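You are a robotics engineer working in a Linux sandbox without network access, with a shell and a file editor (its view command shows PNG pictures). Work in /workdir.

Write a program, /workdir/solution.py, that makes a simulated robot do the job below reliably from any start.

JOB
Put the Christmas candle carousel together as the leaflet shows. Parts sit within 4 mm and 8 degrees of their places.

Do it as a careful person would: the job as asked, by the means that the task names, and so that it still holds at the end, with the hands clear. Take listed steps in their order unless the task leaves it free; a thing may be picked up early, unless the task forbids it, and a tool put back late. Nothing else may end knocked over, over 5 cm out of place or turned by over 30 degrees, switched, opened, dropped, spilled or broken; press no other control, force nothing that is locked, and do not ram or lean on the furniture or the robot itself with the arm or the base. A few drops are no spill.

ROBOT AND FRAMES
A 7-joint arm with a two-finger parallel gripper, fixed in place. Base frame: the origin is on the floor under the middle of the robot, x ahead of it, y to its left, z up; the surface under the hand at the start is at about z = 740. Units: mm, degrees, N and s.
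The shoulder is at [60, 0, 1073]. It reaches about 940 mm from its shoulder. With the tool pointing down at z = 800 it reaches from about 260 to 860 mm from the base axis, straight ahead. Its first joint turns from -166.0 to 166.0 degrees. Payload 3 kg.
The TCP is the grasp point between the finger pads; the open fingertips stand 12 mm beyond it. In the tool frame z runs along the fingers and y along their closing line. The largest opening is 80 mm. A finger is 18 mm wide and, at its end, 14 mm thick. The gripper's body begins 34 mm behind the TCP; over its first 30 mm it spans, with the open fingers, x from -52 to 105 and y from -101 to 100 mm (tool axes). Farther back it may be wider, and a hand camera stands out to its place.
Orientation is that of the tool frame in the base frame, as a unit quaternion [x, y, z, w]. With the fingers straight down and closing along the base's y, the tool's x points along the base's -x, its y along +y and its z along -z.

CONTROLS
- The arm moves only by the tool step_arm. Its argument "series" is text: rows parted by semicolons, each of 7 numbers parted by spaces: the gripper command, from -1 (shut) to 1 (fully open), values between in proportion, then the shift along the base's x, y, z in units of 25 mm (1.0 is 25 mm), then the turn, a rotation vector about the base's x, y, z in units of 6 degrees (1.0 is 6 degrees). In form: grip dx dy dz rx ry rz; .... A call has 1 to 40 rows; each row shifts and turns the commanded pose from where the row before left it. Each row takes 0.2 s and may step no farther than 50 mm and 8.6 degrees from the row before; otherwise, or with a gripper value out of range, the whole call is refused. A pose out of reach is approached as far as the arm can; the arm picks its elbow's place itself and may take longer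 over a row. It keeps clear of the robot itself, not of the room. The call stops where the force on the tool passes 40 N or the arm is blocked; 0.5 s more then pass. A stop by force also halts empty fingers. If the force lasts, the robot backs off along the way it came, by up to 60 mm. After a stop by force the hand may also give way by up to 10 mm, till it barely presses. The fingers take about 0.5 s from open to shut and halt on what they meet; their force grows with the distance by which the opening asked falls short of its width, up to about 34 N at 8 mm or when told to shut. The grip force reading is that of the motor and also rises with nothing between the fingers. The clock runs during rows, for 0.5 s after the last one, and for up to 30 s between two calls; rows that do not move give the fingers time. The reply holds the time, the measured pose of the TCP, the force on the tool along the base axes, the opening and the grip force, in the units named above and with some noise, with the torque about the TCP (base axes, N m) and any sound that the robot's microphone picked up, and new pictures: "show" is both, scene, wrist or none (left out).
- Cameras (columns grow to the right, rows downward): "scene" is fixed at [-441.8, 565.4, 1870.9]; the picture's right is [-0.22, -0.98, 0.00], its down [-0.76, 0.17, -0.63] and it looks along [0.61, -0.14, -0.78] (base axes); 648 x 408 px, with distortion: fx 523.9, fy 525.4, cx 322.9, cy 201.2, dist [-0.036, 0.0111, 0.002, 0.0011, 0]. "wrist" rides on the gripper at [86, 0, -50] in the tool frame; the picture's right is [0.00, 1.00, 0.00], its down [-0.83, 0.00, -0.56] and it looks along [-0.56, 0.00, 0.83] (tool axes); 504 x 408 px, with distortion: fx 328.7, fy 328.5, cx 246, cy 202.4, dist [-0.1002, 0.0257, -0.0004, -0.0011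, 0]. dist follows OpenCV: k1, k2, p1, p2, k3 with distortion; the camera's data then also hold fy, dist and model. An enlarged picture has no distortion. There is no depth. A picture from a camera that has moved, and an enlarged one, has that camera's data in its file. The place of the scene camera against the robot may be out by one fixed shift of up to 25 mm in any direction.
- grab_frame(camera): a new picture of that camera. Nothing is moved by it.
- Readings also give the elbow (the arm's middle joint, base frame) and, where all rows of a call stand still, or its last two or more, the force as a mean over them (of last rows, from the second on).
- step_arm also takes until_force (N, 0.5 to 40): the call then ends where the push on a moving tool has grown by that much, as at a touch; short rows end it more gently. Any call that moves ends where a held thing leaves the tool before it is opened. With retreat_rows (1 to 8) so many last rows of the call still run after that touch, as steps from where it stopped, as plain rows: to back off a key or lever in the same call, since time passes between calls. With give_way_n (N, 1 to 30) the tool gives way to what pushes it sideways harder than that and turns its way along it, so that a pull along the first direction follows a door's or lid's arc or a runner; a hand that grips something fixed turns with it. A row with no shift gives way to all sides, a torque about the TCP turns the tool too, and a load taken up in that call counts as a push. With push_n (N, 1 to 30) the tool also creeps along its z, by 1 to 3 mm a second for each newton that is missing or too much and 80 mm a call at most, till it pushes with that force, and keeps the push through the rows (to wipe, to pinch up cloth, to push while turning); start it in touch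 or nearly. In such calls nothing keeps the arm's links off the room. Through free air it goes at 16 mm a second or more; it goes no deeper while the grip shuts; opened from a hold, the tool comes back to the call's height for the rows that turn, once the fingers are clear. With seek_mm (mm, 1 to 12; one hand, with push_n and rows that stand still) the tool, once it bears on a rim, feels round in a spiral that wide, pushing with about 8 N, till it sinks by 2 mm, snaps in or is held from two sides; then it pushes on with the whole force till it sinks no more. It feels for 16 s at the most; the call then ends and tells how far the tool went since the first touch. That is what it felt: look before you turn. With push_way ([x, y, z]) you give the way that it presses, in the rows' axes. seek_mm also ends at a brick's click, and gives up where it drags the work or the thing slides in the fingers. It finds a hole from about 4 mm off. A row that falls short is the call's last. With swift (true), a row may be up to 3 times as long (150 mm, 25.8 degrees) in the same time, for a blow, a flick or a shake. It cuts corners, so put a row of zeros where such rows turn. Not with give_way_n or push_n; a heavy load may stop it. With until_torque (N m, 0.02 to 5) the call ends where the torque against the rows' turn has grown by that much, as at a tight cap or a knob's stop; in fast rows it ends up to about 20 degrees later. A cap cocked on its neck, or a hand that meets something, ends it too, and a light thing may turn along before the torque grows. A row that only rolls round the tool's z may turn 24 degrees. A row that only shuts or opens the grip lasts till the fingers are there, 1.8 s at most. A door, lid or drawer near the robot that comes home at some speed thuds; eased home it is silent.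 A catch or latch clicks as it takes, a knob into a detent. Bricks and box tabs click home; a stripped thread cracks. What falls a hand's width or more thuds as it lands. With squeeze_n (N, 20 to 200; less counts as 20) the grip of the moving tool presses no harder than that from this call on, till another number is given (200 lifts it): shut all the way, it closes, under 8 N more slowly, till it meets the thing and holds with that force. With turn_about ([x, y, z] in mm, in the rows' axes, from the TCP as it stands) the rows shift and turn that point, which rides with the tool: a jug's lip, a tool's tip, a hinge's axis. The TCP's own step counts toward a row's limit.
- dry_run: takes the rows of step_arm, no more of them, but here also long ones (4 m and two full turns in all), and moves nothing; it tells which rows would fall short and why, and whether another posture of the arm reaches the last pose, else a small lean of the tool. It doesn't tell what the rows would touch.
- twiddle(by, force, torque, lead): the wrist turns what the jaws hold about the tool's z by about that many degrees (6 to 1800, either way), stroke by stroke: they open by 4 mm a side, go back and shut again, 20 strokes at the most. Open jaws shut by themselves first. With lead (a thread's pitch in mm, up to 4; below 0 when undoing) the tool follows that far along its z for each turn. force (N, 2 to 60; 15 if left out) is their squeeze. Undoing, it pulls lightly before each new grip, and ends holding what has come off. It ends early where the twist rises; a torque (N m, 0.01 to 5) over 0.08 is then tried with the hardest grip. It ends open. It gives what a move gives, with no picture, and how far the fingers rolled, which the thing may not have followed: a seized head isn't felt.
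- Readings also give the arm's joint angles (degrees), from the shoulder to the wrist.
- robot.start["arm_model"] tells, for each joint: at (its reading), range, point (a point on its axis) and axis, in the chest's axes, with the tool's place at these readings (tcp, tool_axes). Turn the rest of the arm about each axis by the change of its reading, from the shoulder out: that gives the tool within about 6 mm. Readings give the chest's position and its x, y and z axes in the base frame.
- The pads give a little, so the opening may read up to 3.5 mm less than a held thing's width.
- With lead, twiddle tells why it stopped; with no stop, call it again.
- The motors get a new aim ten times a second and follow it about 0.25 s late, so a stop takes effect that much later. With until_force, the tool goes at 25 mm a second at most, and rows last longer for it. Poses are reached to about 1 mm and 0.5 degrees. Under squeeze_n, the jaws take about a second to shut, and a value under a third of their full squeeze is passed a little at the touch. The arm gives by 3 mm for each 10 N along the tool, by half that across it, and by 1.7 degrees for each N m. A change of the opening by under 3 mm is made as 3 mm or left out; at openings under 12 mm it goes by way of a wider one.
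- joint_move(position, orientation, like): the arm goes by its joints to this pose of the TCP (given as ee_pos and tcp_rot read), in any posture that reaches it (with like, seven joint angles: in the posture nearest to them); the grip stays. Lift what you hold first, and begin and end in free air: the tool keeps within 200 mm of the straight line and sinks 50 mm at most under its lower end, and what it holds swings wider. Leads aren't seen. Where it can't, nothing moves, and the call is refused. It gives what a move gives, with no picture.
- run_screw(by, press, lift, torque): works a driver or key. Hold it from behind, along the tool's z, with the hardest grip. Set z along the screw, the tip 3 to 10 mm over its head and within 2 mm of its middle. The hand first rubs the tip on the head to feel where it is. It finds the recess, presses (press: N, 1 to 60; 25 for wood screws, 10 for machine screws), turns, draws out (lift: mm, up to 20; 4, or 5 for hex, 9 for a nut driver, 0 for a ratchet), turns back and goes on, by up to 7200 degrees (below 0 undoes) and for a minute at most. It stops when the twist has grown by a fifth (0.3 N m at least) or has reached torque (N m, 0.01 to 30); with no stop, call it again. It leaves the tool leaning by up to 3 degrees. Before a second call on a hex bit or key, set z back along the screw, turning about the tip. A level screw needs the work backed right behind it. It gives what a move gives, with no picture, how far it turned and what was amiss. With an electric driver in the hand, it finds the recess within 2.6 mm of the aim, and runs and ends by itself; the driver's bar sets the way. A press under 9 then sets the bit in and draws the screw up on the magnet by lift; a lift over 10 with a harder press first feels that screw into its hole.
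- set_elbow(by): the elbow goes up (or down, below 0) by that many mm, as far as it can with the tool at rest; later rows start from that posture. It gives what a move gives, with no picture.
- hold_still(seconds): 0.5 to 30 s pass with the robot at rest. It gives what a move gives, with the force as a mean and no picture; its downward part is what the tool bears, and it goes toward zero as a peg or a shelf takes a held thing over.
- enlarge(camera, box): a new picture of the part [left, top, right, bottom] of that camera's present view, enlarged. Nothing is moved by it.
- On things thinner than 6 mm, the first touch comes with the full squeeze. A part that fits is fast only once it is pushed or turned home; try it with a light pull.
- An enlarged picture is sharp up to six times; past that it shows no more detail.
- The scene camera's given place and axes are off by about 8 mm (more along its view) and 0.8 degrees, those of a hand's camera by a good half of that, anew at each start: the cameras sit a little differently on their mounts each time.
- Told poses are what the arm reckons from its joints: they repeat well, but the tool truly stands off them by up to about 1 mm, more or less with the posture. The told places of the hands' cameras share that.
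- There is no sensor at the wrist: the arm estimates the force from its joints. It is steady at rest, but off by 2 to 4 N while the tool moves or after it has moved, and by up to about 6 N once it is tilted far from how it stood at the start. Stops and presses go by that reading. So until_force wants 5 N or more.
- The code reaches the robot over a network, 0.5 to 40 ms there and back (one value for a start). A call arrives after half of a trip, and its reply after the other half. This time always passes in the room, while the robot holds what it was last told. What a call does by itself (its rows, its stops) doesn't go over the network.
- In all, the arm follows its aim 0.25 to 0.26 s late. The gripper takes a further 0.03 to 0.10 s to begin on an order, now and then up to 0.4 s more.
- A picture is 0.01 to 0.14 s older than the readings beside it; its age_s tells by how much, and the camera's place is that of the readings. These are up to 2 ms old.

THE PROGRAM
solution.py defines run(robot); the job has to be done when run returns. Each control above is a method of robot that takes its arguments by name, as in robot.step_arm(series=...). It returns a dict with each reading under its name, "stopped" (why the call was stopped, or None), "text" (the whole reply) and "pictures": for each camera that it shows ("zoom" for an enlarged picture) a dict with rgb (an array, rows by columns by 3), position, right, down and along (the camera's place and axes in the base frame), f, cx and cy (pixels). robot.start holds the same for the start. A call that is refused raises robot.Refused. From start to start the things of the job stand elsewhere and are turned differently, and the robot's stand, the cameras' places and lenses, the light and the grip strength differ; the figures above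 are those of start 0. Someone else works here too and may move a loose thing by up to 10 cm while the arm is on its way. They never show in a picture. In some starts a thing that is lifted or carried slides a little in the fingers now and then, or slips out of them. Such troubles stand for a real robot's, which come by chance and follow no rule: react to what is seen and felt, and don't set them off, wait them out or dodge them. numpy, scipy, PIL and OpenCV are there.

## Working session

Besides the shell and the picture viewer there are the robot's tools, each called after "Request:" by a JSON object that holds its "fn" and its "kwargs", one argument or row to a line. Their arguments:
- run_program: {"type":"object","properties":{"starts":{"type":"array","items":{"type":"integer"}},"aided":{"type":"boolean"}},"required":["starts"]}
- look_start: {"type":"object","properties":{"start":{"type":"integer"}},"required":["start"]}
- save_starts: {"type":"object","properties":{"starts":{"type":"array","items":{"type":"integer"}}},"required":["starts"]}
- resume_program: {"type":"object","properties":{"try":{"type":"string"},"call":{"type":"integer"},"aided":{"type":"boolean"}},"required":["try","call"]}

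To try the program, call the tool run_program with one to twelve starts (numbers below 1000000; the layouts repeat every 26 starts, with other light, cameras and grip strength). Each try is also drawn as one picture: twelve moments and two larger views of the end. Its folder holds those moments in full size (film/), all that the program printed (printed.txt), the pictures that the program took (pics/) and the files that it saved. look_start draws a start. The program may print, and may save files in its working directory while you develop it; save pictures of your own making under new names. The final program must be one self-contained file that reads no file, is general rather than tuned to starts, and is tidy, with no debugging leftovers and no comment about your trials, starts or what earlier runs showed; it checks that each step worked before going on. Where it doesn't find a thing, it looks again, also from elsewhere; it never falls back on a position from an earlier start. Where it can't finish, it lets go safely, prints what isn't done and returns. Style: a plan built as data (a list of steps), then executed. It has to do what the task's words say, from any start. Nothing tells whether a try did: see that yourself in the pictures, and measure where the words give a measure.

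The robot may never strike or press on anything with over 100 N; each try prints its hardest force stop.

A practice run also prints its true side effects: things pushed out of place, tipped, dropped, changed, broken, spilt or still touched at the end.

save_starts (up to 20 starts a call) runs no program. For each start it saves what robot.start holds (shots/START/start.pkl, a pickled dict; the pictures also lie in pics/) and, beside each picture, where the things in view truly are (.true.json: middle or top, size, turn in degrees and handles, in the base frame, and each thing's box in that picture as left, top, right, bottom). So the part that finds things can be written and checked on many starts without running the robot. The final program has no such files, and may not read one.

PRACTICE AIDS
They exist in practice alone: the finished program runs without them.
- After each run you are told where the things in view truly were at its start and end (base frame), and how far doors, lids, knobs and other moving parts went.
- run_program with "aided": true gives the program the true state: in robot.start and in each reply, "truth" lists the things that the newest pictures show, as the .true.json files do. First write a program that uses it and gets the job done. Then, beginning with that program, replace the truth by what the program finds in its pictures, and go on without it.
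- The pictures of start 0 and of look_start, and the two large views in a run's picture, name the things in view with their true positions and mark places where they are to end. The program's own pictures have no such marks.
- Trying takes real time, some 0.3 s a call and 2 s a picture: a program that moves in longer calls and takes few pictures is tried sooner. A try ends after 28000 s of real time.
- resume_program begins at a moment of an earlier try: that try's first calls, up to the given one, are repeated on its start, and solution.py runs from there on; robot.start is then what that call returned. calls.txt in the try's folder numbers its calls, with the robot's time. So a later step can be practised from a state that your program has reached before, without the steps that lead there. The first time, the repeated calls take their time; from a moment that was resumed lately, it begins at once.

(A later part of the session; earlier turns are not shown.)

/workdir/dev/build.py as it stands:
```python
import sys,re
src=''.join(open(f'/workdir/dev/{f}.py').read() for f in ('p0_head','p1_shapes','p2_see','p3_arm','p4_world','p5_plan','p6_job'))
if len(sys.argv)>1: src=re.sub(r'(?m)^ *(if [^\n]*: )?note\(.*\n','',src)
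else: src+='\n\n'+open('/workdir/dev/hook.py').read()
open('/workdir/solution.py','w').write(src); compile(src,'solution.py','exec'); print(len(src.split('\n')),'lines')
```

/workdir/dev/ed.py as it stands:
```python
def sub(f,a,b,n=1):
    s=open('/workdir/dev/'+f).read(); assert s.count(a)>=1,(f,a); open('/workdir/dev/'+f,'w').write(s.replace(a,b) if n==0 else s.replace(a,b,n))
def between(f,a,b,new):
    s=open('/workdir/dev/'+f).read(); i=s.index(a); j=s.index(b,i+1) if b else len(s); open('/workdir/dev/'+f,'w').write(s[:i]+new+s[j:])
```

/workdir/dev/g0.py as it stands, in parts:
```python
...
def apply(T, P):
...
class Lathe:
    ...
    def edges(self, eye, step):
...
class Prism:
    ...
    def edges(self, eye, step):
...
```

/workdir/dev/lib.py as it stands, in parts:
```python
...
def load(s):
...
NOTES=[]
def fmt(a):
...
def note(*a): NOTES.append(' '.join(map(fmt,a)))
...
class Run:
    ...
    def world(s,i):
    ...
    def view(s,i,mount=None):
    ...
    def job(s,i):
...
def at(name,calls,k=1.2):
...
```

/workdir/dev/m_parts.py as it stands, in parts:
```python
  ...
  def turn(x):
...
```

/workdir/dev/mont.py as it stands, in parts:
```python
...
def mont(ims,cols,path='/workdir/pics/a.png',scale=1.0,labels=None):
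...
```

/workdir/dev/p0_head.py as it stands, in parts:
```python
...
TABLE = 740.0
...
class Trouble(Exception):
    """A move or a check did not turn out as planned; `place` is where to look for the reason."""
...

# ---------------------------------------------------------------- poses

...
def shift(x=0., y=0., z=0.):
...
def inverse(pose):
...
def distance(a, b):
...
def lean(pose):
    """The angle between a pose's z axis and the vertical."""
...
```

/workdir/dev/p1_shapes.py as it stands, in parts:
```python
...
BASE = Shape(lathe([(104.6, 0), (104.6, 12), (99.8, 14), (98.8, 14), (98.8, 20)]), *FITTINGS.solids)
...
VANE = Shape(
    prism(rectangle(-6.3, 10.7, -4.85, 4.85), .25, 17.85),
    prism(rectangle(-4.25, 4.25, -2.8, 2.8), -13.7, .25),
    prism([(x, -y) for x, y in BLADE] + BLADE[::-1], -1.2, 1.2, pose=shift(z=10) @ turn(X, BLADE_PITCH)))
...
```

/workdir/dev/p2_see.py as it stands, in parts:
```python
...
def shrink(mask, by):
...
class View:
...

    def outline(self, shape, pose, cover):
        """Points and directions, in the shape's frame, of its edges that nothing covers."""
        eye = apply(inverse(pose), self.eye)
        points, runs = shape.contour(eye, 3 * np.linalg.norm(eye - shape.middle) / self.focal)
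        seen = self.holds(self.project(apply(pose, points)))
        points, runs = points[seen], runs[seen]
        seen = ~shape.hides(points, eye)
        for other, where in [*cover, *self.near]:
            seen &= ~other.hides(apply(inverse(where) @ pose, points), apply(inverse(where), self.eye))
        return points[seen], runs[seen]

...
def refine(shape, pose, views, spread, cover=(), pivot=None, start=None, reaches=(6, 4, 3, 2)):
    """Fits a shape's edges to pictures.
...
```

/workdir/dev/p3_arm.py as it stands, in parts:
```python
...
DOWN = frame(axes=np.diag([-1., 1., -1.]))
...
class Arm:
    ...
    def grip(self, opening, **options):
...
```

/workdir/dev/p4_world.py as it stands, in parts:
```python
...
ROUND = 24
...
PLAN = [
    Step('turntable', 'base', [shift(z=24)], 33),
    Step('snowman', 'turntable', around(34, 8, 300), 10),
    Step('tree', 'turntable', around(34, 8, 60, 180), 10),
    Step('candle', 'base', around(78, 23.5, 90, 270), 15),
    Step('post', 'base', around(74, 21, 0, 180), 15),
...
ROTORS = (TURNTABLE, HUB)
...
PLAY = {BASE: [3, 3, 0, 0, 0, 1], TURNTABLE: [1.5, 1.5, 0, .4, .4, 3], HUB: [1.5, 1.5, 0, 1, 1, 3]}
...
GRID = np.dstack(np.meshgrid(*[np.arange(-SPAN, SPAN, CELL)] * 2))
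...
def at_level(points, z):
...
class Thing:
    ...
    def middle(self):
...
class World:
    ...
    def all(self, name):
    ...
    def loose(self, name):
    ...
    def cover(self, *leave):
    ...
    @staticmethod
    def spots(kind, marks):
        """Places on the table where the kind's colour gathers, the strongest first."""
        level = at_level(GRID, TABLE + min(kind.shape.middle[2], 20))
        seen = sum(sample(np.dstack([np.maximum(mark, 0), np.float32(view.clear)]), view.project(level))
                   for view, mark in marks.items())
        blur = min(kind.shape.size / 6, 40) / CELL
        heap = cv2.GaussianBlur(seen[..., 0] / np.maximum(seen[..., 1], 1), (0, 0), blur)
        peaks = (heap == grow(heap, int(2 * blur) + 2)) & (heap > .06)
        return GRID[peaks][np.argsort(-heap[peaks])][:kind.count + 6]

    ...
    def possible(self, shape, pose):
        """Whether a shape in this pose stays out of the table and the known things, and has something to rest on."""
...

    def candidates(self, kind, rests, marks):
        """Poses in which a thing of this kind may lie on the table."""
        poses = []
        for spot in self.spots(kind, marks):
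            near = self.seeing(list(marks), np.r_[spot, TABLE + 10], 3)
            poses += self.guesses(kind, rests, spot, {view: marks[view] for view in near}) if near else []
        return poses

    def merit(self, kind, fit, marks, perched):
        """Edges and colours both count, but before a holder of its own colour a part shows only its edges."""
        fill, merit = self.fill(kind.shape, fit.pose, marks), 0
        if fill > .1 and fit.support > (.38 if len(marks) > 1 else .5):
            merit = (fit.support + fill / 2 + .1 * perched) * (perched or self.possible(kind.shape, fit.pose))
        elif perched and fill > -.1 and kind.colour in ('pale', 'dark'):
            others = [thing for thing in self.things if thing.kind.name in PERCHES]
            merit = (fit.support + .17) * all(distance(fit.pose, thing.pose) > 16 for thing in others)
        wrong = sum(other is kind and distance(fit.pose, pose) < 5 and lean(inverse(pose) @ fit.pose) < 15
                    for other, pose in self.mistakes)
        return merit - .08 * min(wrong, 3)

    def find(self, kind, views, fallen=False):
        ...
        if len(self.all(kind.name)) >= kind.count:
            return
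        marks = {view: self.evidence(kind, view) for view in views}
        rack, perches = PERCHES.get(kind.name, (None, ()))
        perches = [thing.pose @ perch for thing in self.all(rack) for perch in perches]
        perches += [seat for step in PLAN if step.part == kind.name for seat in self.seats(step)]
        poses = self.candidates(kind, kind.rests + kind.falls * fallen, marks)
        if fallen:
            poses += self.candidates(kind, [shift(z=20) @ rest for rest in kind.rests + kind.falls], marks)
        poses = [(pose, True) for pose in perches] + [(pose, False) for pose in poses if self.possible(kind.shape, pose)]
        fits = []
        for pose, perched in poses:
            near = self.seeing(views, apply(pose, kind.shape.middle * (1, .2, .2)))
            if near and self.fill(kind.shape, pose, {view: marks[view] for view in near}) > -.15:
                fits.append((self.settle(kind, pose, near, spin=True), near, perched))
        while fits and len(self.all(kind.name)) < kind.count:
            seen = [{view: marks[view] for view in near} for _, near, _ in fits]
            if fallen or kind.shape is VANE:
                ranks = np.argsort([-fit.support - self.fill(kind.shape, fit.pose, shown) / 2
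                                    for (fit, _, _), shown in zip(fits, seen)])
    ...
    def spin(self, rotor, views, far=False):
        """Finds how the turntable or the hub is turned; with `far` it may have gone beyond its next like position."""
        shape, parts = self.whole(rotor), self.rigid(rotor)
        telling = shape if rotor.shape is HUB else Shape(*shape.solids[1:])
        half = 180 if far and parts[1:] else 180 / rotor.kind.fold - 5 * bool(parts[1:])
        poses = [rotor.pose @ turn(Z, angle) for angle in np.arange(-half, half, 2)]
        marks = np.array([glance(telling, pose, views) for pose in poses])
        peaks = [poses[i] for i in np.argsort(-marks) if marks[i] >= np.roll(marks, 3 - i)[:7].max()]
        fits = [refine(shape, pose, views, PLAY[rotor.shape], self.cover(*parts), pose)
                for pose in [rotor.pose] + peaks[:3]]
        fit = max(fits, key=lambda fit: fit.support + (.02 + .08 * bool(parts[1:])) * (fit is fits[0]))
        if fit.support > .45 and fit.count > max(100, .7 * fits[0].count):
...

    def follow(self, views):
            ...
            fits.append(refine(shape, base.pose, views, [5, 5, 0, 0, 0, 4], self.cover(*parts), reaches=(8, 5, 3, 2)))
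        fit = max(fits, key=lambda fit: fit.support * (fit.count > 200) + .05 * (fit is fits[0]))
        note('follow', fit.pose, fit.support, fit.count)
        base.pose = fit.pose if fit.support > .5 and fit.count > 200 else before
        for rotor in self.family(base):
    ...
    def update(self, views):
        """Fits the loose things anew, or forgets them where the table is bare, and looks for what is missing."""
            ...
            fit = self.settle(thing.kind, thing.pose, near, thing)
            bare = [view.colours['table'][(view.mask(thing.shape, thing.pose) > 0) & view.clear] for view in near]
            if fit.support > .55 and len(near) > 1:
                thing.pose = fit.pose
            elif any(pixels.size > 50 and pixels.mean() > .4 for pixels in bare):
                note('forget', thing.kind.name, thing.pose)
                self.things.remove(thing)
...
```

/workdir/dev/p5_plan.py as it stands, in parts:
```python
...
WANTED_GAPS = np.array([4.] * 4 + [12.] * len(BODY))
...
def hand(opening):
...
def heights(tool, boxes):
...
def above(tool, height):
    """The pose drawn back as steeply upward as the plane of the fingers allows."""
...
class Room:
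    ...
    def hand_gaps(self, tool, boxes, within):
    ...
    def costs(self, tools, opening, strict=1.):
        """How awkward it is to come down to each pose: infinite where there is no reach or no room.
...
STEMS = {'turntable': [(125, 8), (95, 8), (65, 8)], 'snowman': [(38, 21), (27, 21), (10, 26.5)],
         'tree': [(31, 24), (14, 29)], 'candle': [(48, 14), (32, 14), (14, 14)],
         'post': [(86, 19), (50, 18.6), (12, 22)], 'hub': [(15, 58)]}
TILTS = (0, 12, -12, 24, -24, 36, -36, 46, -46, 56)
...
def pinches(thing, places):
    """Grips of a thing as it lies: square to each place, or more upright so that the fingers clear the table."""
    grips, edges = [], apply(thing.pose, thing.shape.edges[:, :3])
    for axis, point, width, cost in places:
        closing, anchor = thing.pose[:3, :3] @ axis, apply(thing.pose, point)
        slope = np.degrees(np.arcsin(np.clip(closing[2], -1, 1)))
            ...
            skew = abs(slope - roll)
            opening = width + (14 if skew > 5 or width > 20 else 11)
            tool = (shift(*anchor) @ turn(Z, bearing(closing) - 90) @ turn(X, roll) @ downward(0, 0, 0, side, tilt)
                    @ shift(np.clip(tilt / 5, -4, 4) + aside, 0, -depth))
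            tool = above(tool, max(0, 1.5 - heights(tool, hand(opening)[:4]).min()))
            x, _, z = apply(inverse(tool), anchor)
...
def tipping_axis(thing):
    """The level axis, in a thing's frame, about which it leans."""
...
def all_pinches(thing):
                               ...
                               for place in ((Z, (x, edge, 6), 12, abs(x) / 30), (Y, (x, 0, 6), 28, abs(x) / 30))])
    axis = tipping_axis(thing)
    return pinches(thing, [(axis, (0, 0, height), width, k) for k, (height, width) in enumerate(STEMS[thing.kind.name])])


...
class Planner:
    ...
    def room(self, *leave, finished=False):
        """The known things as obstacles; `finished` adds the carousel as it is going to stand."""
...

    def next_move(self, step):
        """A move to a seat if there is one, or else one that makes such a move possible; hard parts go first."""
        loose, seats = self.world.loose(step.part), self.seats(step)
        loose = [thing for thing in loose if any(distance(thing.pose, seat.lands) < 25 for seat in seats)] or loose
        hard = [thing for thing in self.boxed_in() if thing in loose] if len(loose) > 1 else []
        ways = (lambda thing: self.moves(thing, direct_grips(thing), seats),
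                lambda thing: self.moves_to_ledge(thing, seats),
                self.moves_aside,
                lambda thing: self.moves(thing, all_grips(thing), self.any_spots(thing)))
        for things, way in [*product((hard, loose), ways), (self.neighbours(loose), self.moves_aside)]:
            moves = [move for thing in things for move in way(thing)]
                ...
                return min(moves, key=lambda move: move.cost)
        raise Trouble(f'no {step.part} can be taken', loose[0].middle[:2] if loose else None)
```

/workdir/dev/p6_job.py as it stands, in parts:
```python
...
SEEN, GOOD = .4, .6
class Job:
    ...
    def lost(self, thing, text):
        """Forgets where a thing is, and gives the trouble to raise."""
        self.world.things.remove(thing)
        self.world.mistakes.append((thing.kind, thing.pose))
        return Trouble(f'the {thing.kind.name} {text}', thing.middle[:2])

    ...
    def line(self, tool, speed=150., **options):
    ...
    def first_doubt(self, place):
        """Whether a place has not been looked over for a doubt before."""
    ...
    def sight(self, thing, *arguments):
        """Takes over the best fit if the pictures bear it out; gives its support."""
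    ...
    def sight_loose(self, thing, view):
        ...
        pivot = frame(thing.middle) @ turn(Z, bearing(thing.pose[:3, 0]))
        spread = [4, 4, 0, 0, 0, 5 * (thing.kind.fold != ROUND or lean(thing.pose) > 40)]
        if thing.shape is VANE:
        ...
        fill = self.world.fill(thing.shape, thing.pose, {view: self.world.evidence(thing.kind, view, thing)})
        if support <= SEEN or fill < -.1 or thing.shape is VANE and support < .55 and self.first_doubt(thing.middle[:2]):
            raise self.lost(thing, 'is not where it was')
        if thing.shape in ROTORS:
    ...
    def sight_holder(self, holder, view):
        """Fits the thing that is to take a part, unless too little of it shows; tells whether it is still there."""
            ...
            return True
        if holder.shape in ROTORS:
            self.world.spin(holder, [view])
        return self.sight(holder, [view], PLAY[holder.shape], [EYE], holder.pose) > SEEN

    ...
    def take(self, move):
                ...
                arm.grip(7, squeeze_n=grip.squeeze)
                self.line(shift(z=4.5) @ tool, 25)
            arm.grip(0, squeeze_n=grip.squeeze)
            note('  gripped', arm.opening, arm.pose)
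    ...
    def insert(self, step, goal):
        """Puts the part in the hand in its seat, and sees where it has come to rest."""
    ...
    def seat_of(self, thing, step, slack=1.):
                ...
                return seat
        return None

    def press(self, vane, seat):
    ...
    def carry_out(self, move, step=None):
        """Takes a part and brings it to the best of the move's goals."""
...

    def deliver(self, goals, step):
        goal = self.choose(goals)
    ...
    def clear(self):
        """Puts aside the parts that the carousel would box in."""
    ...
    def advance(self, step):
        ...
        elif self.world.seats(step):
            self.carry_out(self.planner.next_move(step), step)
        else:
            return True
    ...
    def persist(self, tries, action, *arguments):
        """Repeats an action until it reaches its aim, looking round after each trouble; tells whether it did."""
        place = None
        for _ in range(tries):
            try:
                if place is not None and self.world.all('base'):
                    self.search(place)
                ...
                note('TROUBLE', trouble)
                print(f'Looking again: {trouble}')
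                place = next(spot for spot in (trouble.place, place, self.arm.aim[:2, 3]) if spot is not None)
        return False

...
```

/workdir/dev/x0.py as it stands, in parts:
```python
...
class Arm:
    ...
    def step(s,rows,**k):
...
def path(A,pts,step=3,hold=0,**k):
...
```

```bash
cd /workdir/dev; cat > /tmp/e.py <<'E'
import sys; sys.path.insert(0,'/workdir/dev')
from ed import *
f='p4_world.py'
sub(f,'''    def spots(kind, marks):
        """Places on the table where the kind's colour gathers, the strongest first."""
        level = at_level(GRID, TABLE + min(kind.shape.middle[2], 20))
''','''    def spots(kind, marks, height):
        """Places at a height over the table where the kind's colour gathers, the strongest first."""
        level = at_level(GRID, TABLE + height)
''')
sub(f,'''    def candidates(self, kind, rests, marks):
        """Poses in which a thing of this kind may lie on the table."""
        poses = []
        for spot in self.spots(kind, marks):
''','''    def candidates(self, kind, rests, marks, height=None):
        """Poses in which a thing of this kind may rest, going by its colour near the table or at a given height."""
        poses = []
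        for spot in self.spots(kind, marks, height or min(kind.shape.middle[2], 20)):
''')
sub(f,'''            poses += self.candidates(kind, [shift(z=20) @ rest for rest in kind.rests + kind.falls], marks)
''','''            poses += self.candidates(kind, [shift(z=20) @ rest for rest in kind.rests + kind.falls], marks)
        if fallen and kind.fold == ROUND:
            poses += self.candidates(kind, [shift(z=20)], marks, 10 + kind.shape.size)
''')
sub(f,'''            merit = (fit.support + fill / 2 + .1 * perched) * (perched or self.possible(kind.shape, fit.pose))
''','''            merit = fit.support + fill / 2 + (.1 if perched else -.12 * (len(marks) == 1))
            merit *= perched or self.possible(kind.shape, fit.pose)
''')
sub(f,'''        """Finds how the turntable or the hub is turned; with `far` it may have gone beyond its next like position."""''',
'''        """Finds how a round holder is turned; with `far` it may have gone beyond its next like position."""''')
sub(f,'''        fit = max(fits, key=lambda fit: fit.support * (fit.count > 200) + .05 * (fit is fits[0]))
        note('follow', fit.pose, fit.support, fit.count)
''','''        base.pose = max(fits, key=lambda fit: fit.support * (fit.count > 200) + .05 * (fit is fits[0])).pose
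        self.spin(base, views, far=True)
        fit = refine(shape, base.pose, views, PLAY[BASE], self.cover(*parts))
        note('follow', fit.pose, fit.support, fit.count)
''')
between(f,'''            bare = [view.colours['table'][''','''                note('forget', ''','''            if fit.support > .55 and len(near) > 1:
                thing.pose = fit.pose
            if any(view.shows_table(thing.shape, thing.pose) for view in near):
''')
sub('p2_see.py','''    def outline(self, shape, pose, cover):''','''    def shows_table(self, shape, pose):
        """Whether the bare table is seen where the shape should hide it."""
        mask = self.mask(shape, pose) & self.clear
        bare = mask & self.colours['table']
        return mask.sum() > 50 and (bare.sum() > .4 * mask.sum() or shrink(bare, 3).any())

    def outline(self, shape, pose, cover):''')
f='p6_job.py'
sub(f,'''        if holder.shape in ROTORS:
            self.world.spin(holder, [view])
        return self.sight(''','''        self.world.spin(holder, [view])
        return self.sight(''')
sub(f,"spread = [4, 4, 0, 0, 0, 5 * (thing.kind.fold","spread = [4, 4, .7, 0, 0, 5 * (thing.kind.fold")
sub(f,'''        if support <= SEEN or fill < -.1 or thing.shape is VANE and support < .55 and self.first_doubt(thing.middle[:2]):
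            raise''','''        missing = fill < -.1 or support <= SEEN and (fill < .5 or self.world.doubts(thing.kind, thing.pose) < 2)
        if missing or thing.shape is VANE and support < .55 and self.first_doubt(thing.middle[:2]):
            raise''')
sub('p4_world.py','''        wrong = sum(other is kind and distance(fit.pose, pose) < 5 and lean(inverse(pose) @ fit.pose) < 15
                    for other, pose in self.mistakes)
        return merit - .08 * min(wrong, 3)
''','''        return merit - .08 * min(self.doubts(kind, fit.pose), 3)
''')
sub('p4_world.py','''    def merit(self, kind''','''    def doubts(self, kind, pose):
        """How often a thing of this kind has been given up in this pose."""
        return sum(other is kind and distance(pose, where) < 5 and lean(inverse(where) @ pose) < 15
                   for other, where in self.mistakes)

    def merit(self, kind''')
sub(f,'''                self.line(shift(z=4.5) @ tool, 25)
''','''                arm.grip(3.9)
                self.line(shift(z=3) @ tool, 25)
''')
E
python3 /tmp/e.py; cat > t.py <<'E'
from lib import *
def upd(name,idx):
    r=Run(name); W=r.world(idx[-1]); V=[r.view(i) for i in idx]; NOTES.clear(); t=time.time(); print(name,W.update(V),round(time.time()-t)); print('\n'.join(NOTES)); return W
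upd('027_start101',[52,53,54]); upd('027_start106',[15,16,17]); upd('027_start103',[36,37,38])
r=Run('027_start106')
for i in (46,47,48,57,58):
    j=r.job(i); v=r.view(i); NOTES.clear()
    if j.load: v.near.append((j.load.shape,j.load.pose))
    t=time.time(); j.sight_holder(j.world.all('base')[0],v); print(i,round(time.time()-t,1),NOTES)
E
python3 t.py
```

```text
027_start101 True 6
follow (487.7 347.5 740.0|135.0 0.0 0.0) 0.75 859
find post (216.5 542.7 760.0|0.0 0.0 0.0) 0.56 0.82 3
027_start106 True 1
spin base (447.8 415.9 740.0|135.1 0.0 0.0) (447.7 415.9 740.0|147.2 0.0 0.0) [60.77 75.37 61.02 56.43]
follow (447.7 415.9 740.0|147.2 0.0 0.0) 0.75 2244
027_start103 True 2
follow (513.1 452.9 739.0|48.8 0.0 0.0) 0.71 9
find tree (387.1 828.4 740.0|0.0 0.0 0.0) 0.64 1.03 3
46 0.3 ['spin base (447.4 416.4 740.0|135.5 0.0 0.0) (447.3 415.7 740.0|147.2 0.0 0.0) [58.04 71.43 53.07 54.94]', '  sight base (447.3 415.7 740.0|147.2 0.0 0.0) 0.71 865']
47 0.3 ['spin base (447.2 415.7 740.0|135.2 0.0 0.0) (447.2 415.9 740.0|147.2 0.0 0.0) [57.1  69.72 54.08 47.89]', '  sight base (447.2 415.9 740.0|147.2 0.0 0.0) 0.70 915']
48 0.3 ['spin base (447.1 415.8 740.0|134.8 0.0 0.0) (447.4 415.5 740.0|147.3 0.0 0.0) [55.73 70.37 51.25 55.56]', '  sight base (447.4 415.5 740.0|147.3 0.0 0.0) 0.69 854']
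57 0.2 ['spin base (447.9 415.3 740.0|136.1 0.0 0.0) (447.0 416.1 740.0|147.3 0.0 0.0) [51.36 77.64 49.6  50.48]', '  sight base (447.0 416.1 740.0|147.3 0.0 0.0) 0.78 682']
58 0.2 ['spin base (447.0 416.1 740.0|135.4 0.0 0.0) (447.1 416.0 740.0|147.4 0.0 0.0) [49.98 79.44 50.53 45.78]', '  sight base (447.1 416.0 740.0|147.4 0.0 0.0) 0.80 570']
```

```bash
cd /workdir/dev; cat > /tmp/e.py <<'E'
import sys; sys.path.insert(0,'/workdir/dev')
from ed import *
f='p5_plan.py'
sub(f,'''    axis = tipping_axis(thing)
    return pinches(thing, [(axis, (0, 0, height), width, k) for k, (height, width) in enumerate(STEMS[thing.kind.name])])
''','''    axis, length = tipping_axis(thing), 2 * thing.shape.middle[2]
    places = [(axis, (0, 0, height), width, k) for k, (height, width) in enumerate(STEMS[thing.kind.name])]
    return pinches(thing, places + [(Z, thing.shape.middle, length, 12)] * int(length < 72))
''')
sub(f,"opening = width + (14 if skew > 5 or width > 20 else 11)","opening = min(80, width + (14 if skew > 5 or width > 20 else 11))")
E
python3 /tmp/e.py; cat pl.py; grep -E " find (tree|candle)" ../runs/026_start68/log.txt | tail -1;  grep -E " find (candle)" ../runs/026_start76/log.txt | tail -1; grep -E " find (vane)" ../runs/026_start66/log.txt | tail -2; cat > t.py <<'E'
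from lib import *
from pl import *
for name,k in (('027_start106',3),('026_start76',3)):
    r=Run(name); j=r.job(len(r.shots)-1); print(name,[fmt(t.pose) for t in j.world.loose('candle')]); t=time.time()
    try:
        m=j.planner.next_move(PLAN[k]); print(m.thing.kind.name,fmt(m.thing.pose),m.grip.width,m.cost,fmt(m.thing.pose@m.spin@m.grip.pose))
    except Trouble as e: print(e)
    print(time.time()-t)
E
python3 t.py
```

```text
from lib import *
def plan(j,step,n=5):
    P=j.planner
    for k in range(n):
        t=time.time()
        try: m=P.next_move(step)
        except Trouble as e: print('  ',e); return
        c=P.goal_costs(P.room(m.thing),m.goals,m.grip); g=m.goals[c.argmin()]
        print(f'   {time.time()-t:.0f}s w{m.grip.width} c{m.cost:.1f}',fmt(m.thing.pose),'lean',round(lean(m.thing.pose@m.spin@m.grip.pose@DOWN)),'->',fmt(g.pose),round(lean(g.pose@m.grip.pose@DOWN)),'seat' if g.holder else fmt(g.lands),flush=True)
        m.thing.holder=g.holder; m.thing.pose=g.lands
        if g.holder: return
if __name__=='__main__':
  for name,i in (('025_start52',140),('025_start61',155),('025_start56',138)):
    print(name); plan(Run(name).job(i),PLAN[7])
 585 find tree (247.5 768.0 740.0|0.0 0.0 0.0) 0.82 1.16 2
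 271 find candle (608.4 104.2 788.3|122.6 69.8 -179.5) 0.77 1.22 3
 728 find vane (231.2 372.6 767.9|159.6 11.7 140.0) 0.53 0.77 1
 744 find vane (446.6 498.0 752.9|0.1 11.8 -40.0) 0.73 0.85 1
027_start106 ['(406.5 349.3 740.0|0.0 0.0 0.0)', '(506.9 463.3 767.0|-74.6 90.0 0.0)']
no candle can be taken
77.93315768241882
026_start76 ['(609.2 94.3 788.3|125.1 69.8 -179.5)']
no candle can be taken
84.80024027824402
```

```bash
cd /workdir/dev; cat > t.py <<'E'
from lib import *
ims=at('027_start106',[298,301,304])+at('026_start76',[265,268,271])
import cv2
for n in (68,66):
    f=cv2.imread(f'/workdir/runs/026_start{n}/film.png')[:,:,::-1]; ims.append(cv2.resize(f[600:,640:],(605,378)))
f=cv2.imread(f'/workdir/runs/026_start68/film.png')[:,:,::-1]; ims.append(cv2.resize(f[600:,:640],(605,378)))
ims=[np.pad(i,((0,490-i.shape[0]),(0,605-i.shape[1]),(0,0))) for i in ims]
mont(ims,3)
E
python3 t.py; grep -E " find tree" ../runs/026_start68/log.txt
```

```text
  45 find tree (247.7 767.5 740.0|0.0 0.0 0.0) 0.80 1.19 2
  45 find tree (503.5 568.3 740.0|0.0 0.0 0.0) 0.77 1.17 4
 560 find tree (551.3 602.8 755.8|172.4 81.6 180.0) 0.73 1.04 3
 585 find tree (247.5 768.0 740.0|0.0 0.0 0.0) 0.82 1.16 2
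```

View /workdir/pics/a.png

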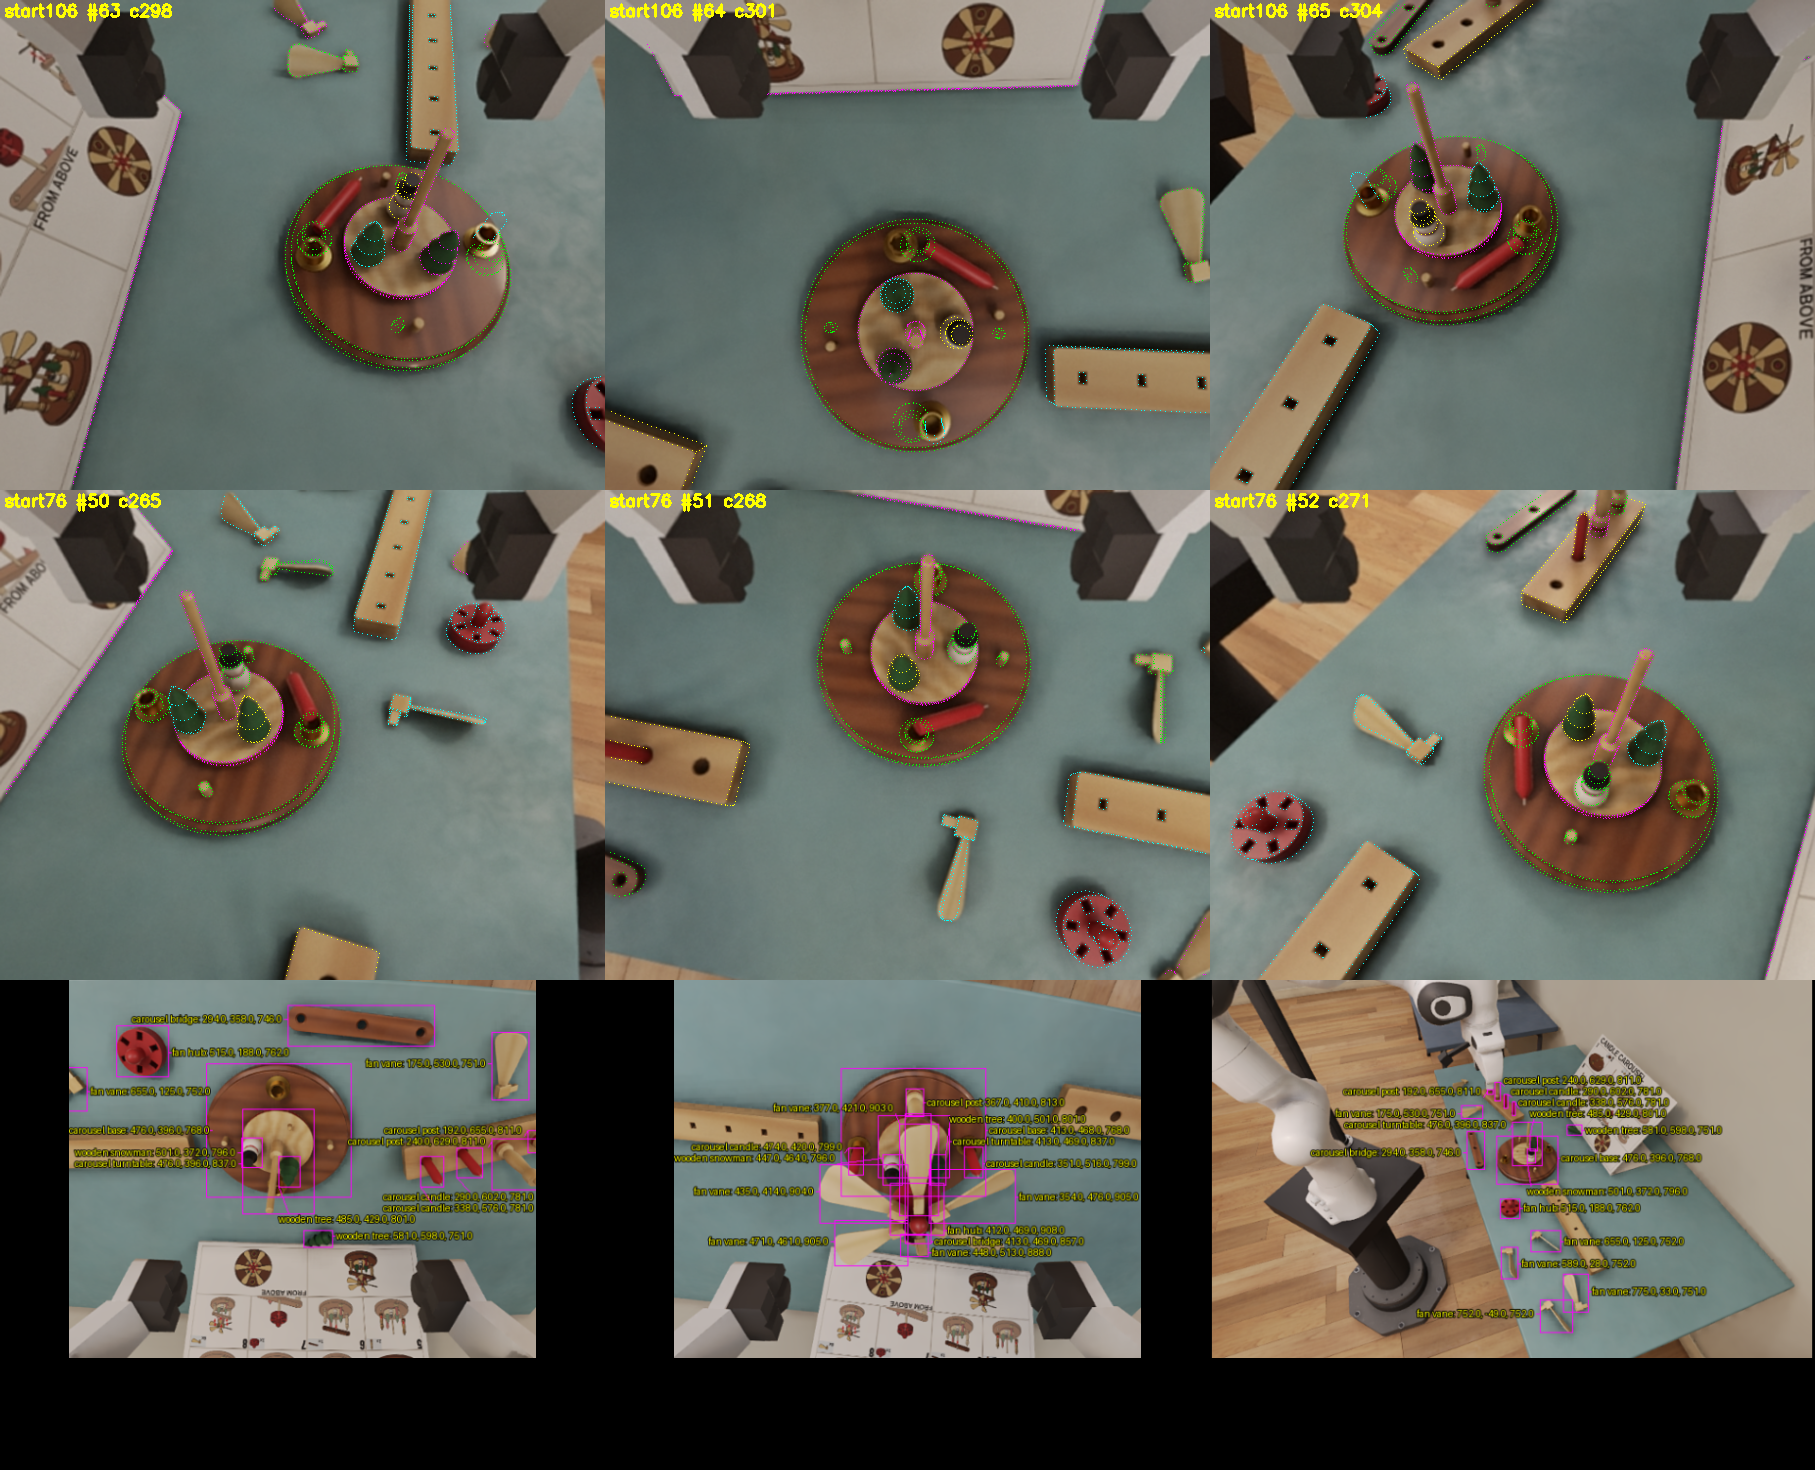

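```bash
cd /workdir/dev; cat > t.py <<'E'
from lib import *
for name,i in (('027_start106',66),('026_start76',53),('026_start76',-1)):
    r=Run(name); j=r.job(i); W=j.world
    if '106' in name:
        W.things.remove(W.loose('candle')[0]); b=W.all('base')[0]; tt=W.all('turntable')[0]; p=tt.pose; b.pose=b.pose@turn(Z,12); tt.pose=p
    t=[c for c in W.loose('candle') if lean(c.pose)>40][0]; print(name,fmt(t.pose)); room=j.planner.room(t)
    for h in (8,14,23,32,40,48,56):
        best=[]
        for g in pinches(t,[(tipping_axis(t),(0,0,h),14,0)]):
            tool=t.pose@g.pose; B=hand(g.opening-4)
            gaps=np.min([room.hand_gaps(above(tool,k),B,12) for k in (0,12,25,45,70,110,160)],0)
            best.append(((gaps/WANTED_GAPS).min(),gaps[:4].min(),gaps[4:].min(),lean(tool@DOWN),room.costs([tool],g.opening)[0],room.costs([tool],g.opening-4,.4)[0]))
        best.sort(reverse=True); print(h,len(best),np.round(best[0],1),np.round(best[1],1))
E
python3 t.py
```

```text
027_start106 (506.8 462.7 767.0|-74.2 90.0 0.0)
8 40 [ 0.   0.   2.8 56.   inf  inf] [ 0.  0.  0. 56. inf inf]
14 40 [ 0.  0.  0. 56. inf inf] [ 0.  0.  0. 56. inf inf]
23 40 [ 0.  0.  0. 56. inf inf] [ 0.  0.  0. 56. inf inf]
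32 40 [ 0.  0.  0. 56. inf inf] [ 0.  0.  0. 56. inf inf]
40 40 [ 0.  0.  0. 56. inf inf] [ 0.  0.  0. 56. inf inf]
48 40 [ 0.   0.   1.9 56.   inf  inf] [ 0.  0.  0. 56. inf inf]
56 40 [ 0.   0.   5.2 56.   inf  inf] [ 0.   0.   5.2 56.   inf  inf]
026_start76 (608.4 104.2 788.3|122.6 69.8 -179.5)
8 80 [ 0.9  3.6 12.  56.   1.9  1. ] [ 0.9  3.6 12.  56.   1.9  1. ]
14 80 [ 0.4  1.8 10.6 56.   inf  2.2] [ 0.4  1.8 10.6 56.   inf  2.2]
23 80 [ 0.1  0.6  1.7 56.   inf 13.1] [ 0.1  0.6  1.7 56.   inf 13.1]
32 80 [0.  2.3 0.  0.  inf inf] [0.  2.3 0.  0.  inf inf]
40 80 [ 0.  0.  0. 56. inf inf] [ 0.  0.  0. 56. inf inf]
48 80 [ 0.  0.  0. 56. inf inf] [ 0.  0.  0. 56. inf inf]
56 80 [ 0.   0.   2.9 56.   inf  inf] [ 0.   0.   2.9 56.   inf  inf]
026_start76 (609.2 94.3 788.3|125.1 69.8 -179.5)
8 80 [ 0.   1.4  0.1 56.   inf  inf] [ 0.   1.4  0.1 56.   inf  inf]
14 80 [ 0.   6.4  0.  36.   inf  inf] [ 0.   6.4  0.  36.   inf  inf]
23 80 [0.  5.5 0.  0.  inf inf] [0.  5.5 0.  0.  inf inf]
32 80 [0.  2.4 0.  0.  inf inf] [0.  2.4 0.  0.  inf inf]
40 80 [ 0.  0.  0. 56. inf inf] [ 0.  0.  0. 56. inf inf]
48 80 [ 0.  0.  5. 56. inf inf] [ 0.  0.  5. 56. inf inf]
56 80 [ 0.1  0.3  5.7 56.   inf  inf] [ 0.1  0.3  5.7 56.   inf  inf]
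```

```bash
cd /workdir/dev; cat > /tmp/e.py <<'E'
import sys; sys.path.insert(0,'/workdir/dev')
from ed import *
f='p5_plan.py'
sub(f,'''    grips, edges = [], apply(thing.pose, thing.shape.edges[:, :3])
''','''    grips, edges = [], apply(thing.pose, thing.shape.edges[:, :3])
    floor = edges[:, 2].min() - TABLE if edges[:, 2].min() > TABLE + 12 else 0
''')
sub(f,"max(0, 1.5 - heights(tool","max(0, floor + 1.5 - heights(tool")
sub(f,"'candle': [(48, 14), (32, 14), (14, 14)],","'candle': [(48, 14), (32, 14), (14, 14), (7, 14), (55, 14)],")
sub(f,"'post': [(86, 19), (50, 18.6), (12, 22)]","'post': [(86, 19), (50, 18.6), (12, 22), (99, 8)]")
E
python3 /tmp/e.py; python3 t.py | head -8; cat slips.py; python3 slips.py '019*' '02*' | tail -30 | cut -c1-170
```

```text
027_start106 (506.8 462.7 767.0|-74.2 90.0 0.0)
8 40 [ 0.  0.  3. 56. inf inf] [ 0.  0.  1. 56. inf inf]
14 40 [ 0.   0.   0.1 56.   inf  inf] [ 0.  0.  0. 56. inf inf]
23 40 [ 0.  0.  0. 56. inf inf] [ 0.  0.  0. 56. inf inf]
32 40 [ 0.  0.  0. 56. inf inf] [ 0.  0.  0. 56. inf inf]
40 40 [ 0.  0.  0. 56. inf inf] [ 0.  0.  0. 56. inf inf]
48 40 [ 0.   0.   2.1 56.   inf  inf] [ 0.  0.  0. 56. inf inf]
56 40 [ 0.   0.   6.8 56.   inf  inf] [ 0.   0.   5.5 56.   inf  inf]
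import glob,re,sys
for f in sorted(glob.glob(f'/workdir/runs/{sys.argv[1]}_start*/log.txt')):
    L=open(f).read().split('\n'); T={int(l.split()[0]):float(l.split()[1]) for l in open(f.replace('log.txt','calls.txt')) if l[0].isdigit()}
    g=None; n=0
    for i,l in enumerate(L):
        if ' gripped ' in l and 'TROUBLE' not in l: g=l; n+=1
        if 'slipped' in l:
            st=[k for k in L[i-2:i+2] if 'left the tool' in k]; c=int((st or [l])[0].split()[0])
            print(f.split('/')[3],n,l.split()[3],'from',g.split('(')[1].split('|')[0],'at',st[0].split('one')[-1] if st else '?','dt',round(T[c]-T[int(g.split()[0])],1))
019_start16 21 vane from 768.7 17.0 754.4 at  [788.   36.3 825.1] dt 5.5
```

```bash
cd /workdir/dev; for r in 020 022 023 024 027; do python3 slips.py $r; done 2>&1 | cut -c1-150; grep -c "left the tool" ../runs/02[56]*/log.txt | grep -v ":0" | head -30 | tr '\n' ' '; ls ../runs | cut -c1-3 | uniq -c | tr '\n' ' '
```

```text
020_start16 15 vane from 568.2 57.1 753.8 at  [724.1  81.6 826.3] dt 5.8
020_start16 18 vane from 717.8 55.4 775.7 at  [684.7  31.9 836.8] dt 7.5
024_start31 12 bridge from 250.4 433.3 754.1 at  [249.8 433.  946. ] dt 4.7
024_start33 2 vane from 629.7 516.7 753.4 at  [629.9 516.3 779. ] dt 1.3
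024_start35 5 tree from 390.4 685.3 771.6 at  [ 452.   585.6 1003.8] dt 6.7
024_start35 13 hub from 468.0 218.9 754.8 at  [467.8 219.2 905.4] dt 4.6
024_start41 6 tree from 234.1 694.0 771.9 at  [233.8 693.3 841.1] dt 3.7
027_start101 9 post from 179.5 550.0 845.5 at  [ 256.   526.9 1058.2] dt 6.6
027_start104 10 post from 195.3 567.3 844.9 at  [ 274.3  538.9 1057.6] dt 7.0
027_start107 12 bridge from 87.0 516.3 755.0 at  [ 87.2 516.1 785.4] dt 1.8
027_start107 22 vane from 716.5 -17.4 755.7 at  [734.5 109.2 827.5] dt 7.4
../runs/025_start55/log.txt:4 ../runs/025_start56/log.txt:1 ../runs/025_start59/log.txt:1 ../runs/025_start61/log.txt:1 ../runs/025_start62/log.txt:1 ../runs/026_start65/log.txt:2 ../runs/026_start67/log.txt:1 ../runs/026_start69/log.txt:2 ../runs/026_start71/log.txt:4       1 003       1 004       1 005       1 006       1 007       1 008       1 009       1 010       1 011       1 012       1 013       8 014       2 015       3 016       1 017      12 018      12 019      12 020       1 021       1 022       1 023      12 024      12 025      12 026      12 027 
```

```bash
cd /workdir/dev; cat > /tmp/e.py <<'E'
import sys; sys.path.insert(0,'/workdir/dev')
from ed import *
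sub('p5_plan.py','''        raise Trouble(f'no {step.part} can be taken', loose[0].middle[:2] if loose else None)
''','''        return None
''')
sub('p5_plan.py','''"""A move to a seat if there is one, or else one that makes such a move possible; hard parts go first."""''',
 '''"""A move to a seat, or else one that makes such a move possible, or None; hard parts go first."""''')
sub('p0_head.py','''# ---------------------------------------------------------------- poses''','''class DeadEnd(Trouble):
    """No move is left with the things where they are thought to be."""


# ---------------------------------------------------------------- poses''')
f='p6_job.py'
sub(f,'''        self.world.things.remove(thing)
        self.world.mistakes.append((thing.kind, thing.pose))
        return Trouble(''','''        self.world.forget(thing)
        return Trouble(''')
sub('p4_world.py','''    def doubts(self, kind, pose):''','''    def forget(self, thing):
        self.things.remove(thing)
        self.mistakes.append((thing.kind, thing.pose))

    def doubts(self, kind, pose):''')
sub(f,'''            self.carry_out(self.planner.next_move(step), step)
''','''            self.carry_out(self.next_move(step), step)
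''')
sub(f,'''    def deliver(self, goals, step):''','''    def next_move(self, step):
        """The planner's move; where it has none, the parts may have been misjudged and are looked for anew."""
        move, loose = self.planner.next_move(step), self.world.loose(step.part)
        if move:
            return move
        for thing in loose:
            self.world.forget(thing)
        raise DeadEnd(f'no {step.part} can be taken', loose[0].middle[:2] if loose else None)

    def deliver(self, goals, step):''')
sub(f,'''        place = None
        for _ in range(tries):
            try:''','''        place = None
        while tries > 0:
            tries -= 1
            try:''')
sub(f,'''                print(f'Looking again: {trouble}')
''','''                print(f'Looking again: {trouble}')
                tries -= 4 * isinstance(trouble, DeadEnd)
''')
E
python3 /tmp/e.py; sed -i 's/        try: m=P.next_move(step)/        m=P.next_move(step)/; s/        except Trouble as e: print(.  .,e); return/        if not m: print("  none"); return/' pl.py; python3 build.py; cat reg.py | head -20; (python3 reg.py 0 '027*' > d1.txt 2>&1 &) ; python3 reg.py 1 '027*' > d2.txt 2>&1; sleep 20; cat d1.txt d2.txt | cut -c1-200
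```

```text
1898 lines
from lib import *
import glob
def survey(name):
    r=Run(name); n=next(i for i,s in enumerate(r.shots) if not np.allclose(s['mount'],EYE)); W=r.world(n); ref=r.world(n)
    W.things=W.all('base'); V=[r.view(i,W.mount) for i in range(min(n,14))]; W.map_table(V); t=time.time(); NOTES.clear()
    ok=W.find_all(V,fallen=False); T=[]
    for x in (r.start['truth'] or [])+[x for s in r.shots[:min(n,14)] for x in s['truth'] or []]:
        if not any(np.linalg.norm(np.subtract(u['centre'],x['centre']))<3 for u in T): T.append(x)
    low=[f"{l.split()[1]} {l.split()[-2]}" for l in NOTES if l.startswith('find') and float(l.split()[-2])<.72]
    odd=[fmt(v.pose) for v in W.all('vane') if not -100<np.degrees(np.arctan2(*v.pose[2,1:3]))<10]
    print(name[4:],ok,f'{time.time()-t:.0f}s',check(W,T),low,odd,flush=True)
    return W,V
if __name__=='__main__':
    names=[os.path.basename(d) for g in sys.argv[2:] for d in sorted(glob.glob('/workdir/runs/'+g))]; k=int(sys.argv[1])
    for name in names[k%2::2] if k<2 else names: survey(name)
Traceback (most recent call last):
  File "/workdir/dev/reg.py", line 15, in <module>
    for name in names[k%2::2] if k<2 else names: survey(name)
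                                                 ~~~~~~^^^^^^
  File "/workdir/dev/reg.py", line 7, in survey
    for x in (r.start['truth'] or [])+[x for s in r.shots[:min(n,14)] for x in s['truth'] or []]:
              ~~~~~~~^^^^^^^^^
KeyError: 'truth'
Traceback (most recent call last):
  File "/workdir/dev/reg.py", line 15, in <module>
    for name in names[k%2::2] if k<2 else names: survey(name)
                                                 ~~~~~~^^^^^^
  File "/workdir/dev/reg.py", line 7, in survey
    for x in (r.start['truth'] or [])+[x for s in r.shots[:min(n,14)] for x in s['truth'] or []]:
              ~~~~~~~^^^^^^^^^
KeyError: 'truth'
```

```bash
cd /workdir/dev; sed -i "s/r.start\['truth'\]/r.start.get('truth')/" reg.py; (python3 reg.py 0 '027*' > d1.txt 2>&1 &) ; python3 reg.py 1 '027*' > d2.txt 2>&1; sleep 20; cat d1.txt d2.txt | cut -c1-200
```

```text
start100 True 33s [] [] []
start102 True 32s [] [] []
start104 True 32s [] [] []
start106 True 27s [] [] []
start108 True 28s [] [] []
start110 True 28s [] [] []
start101 True 37s [] [] []
start103 True 32s [] [] []
start105 True 29s [] [] []
start107 True 31s [] [] []
start109 True 29s [] [] []
start111 True 30s [] [] []
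```

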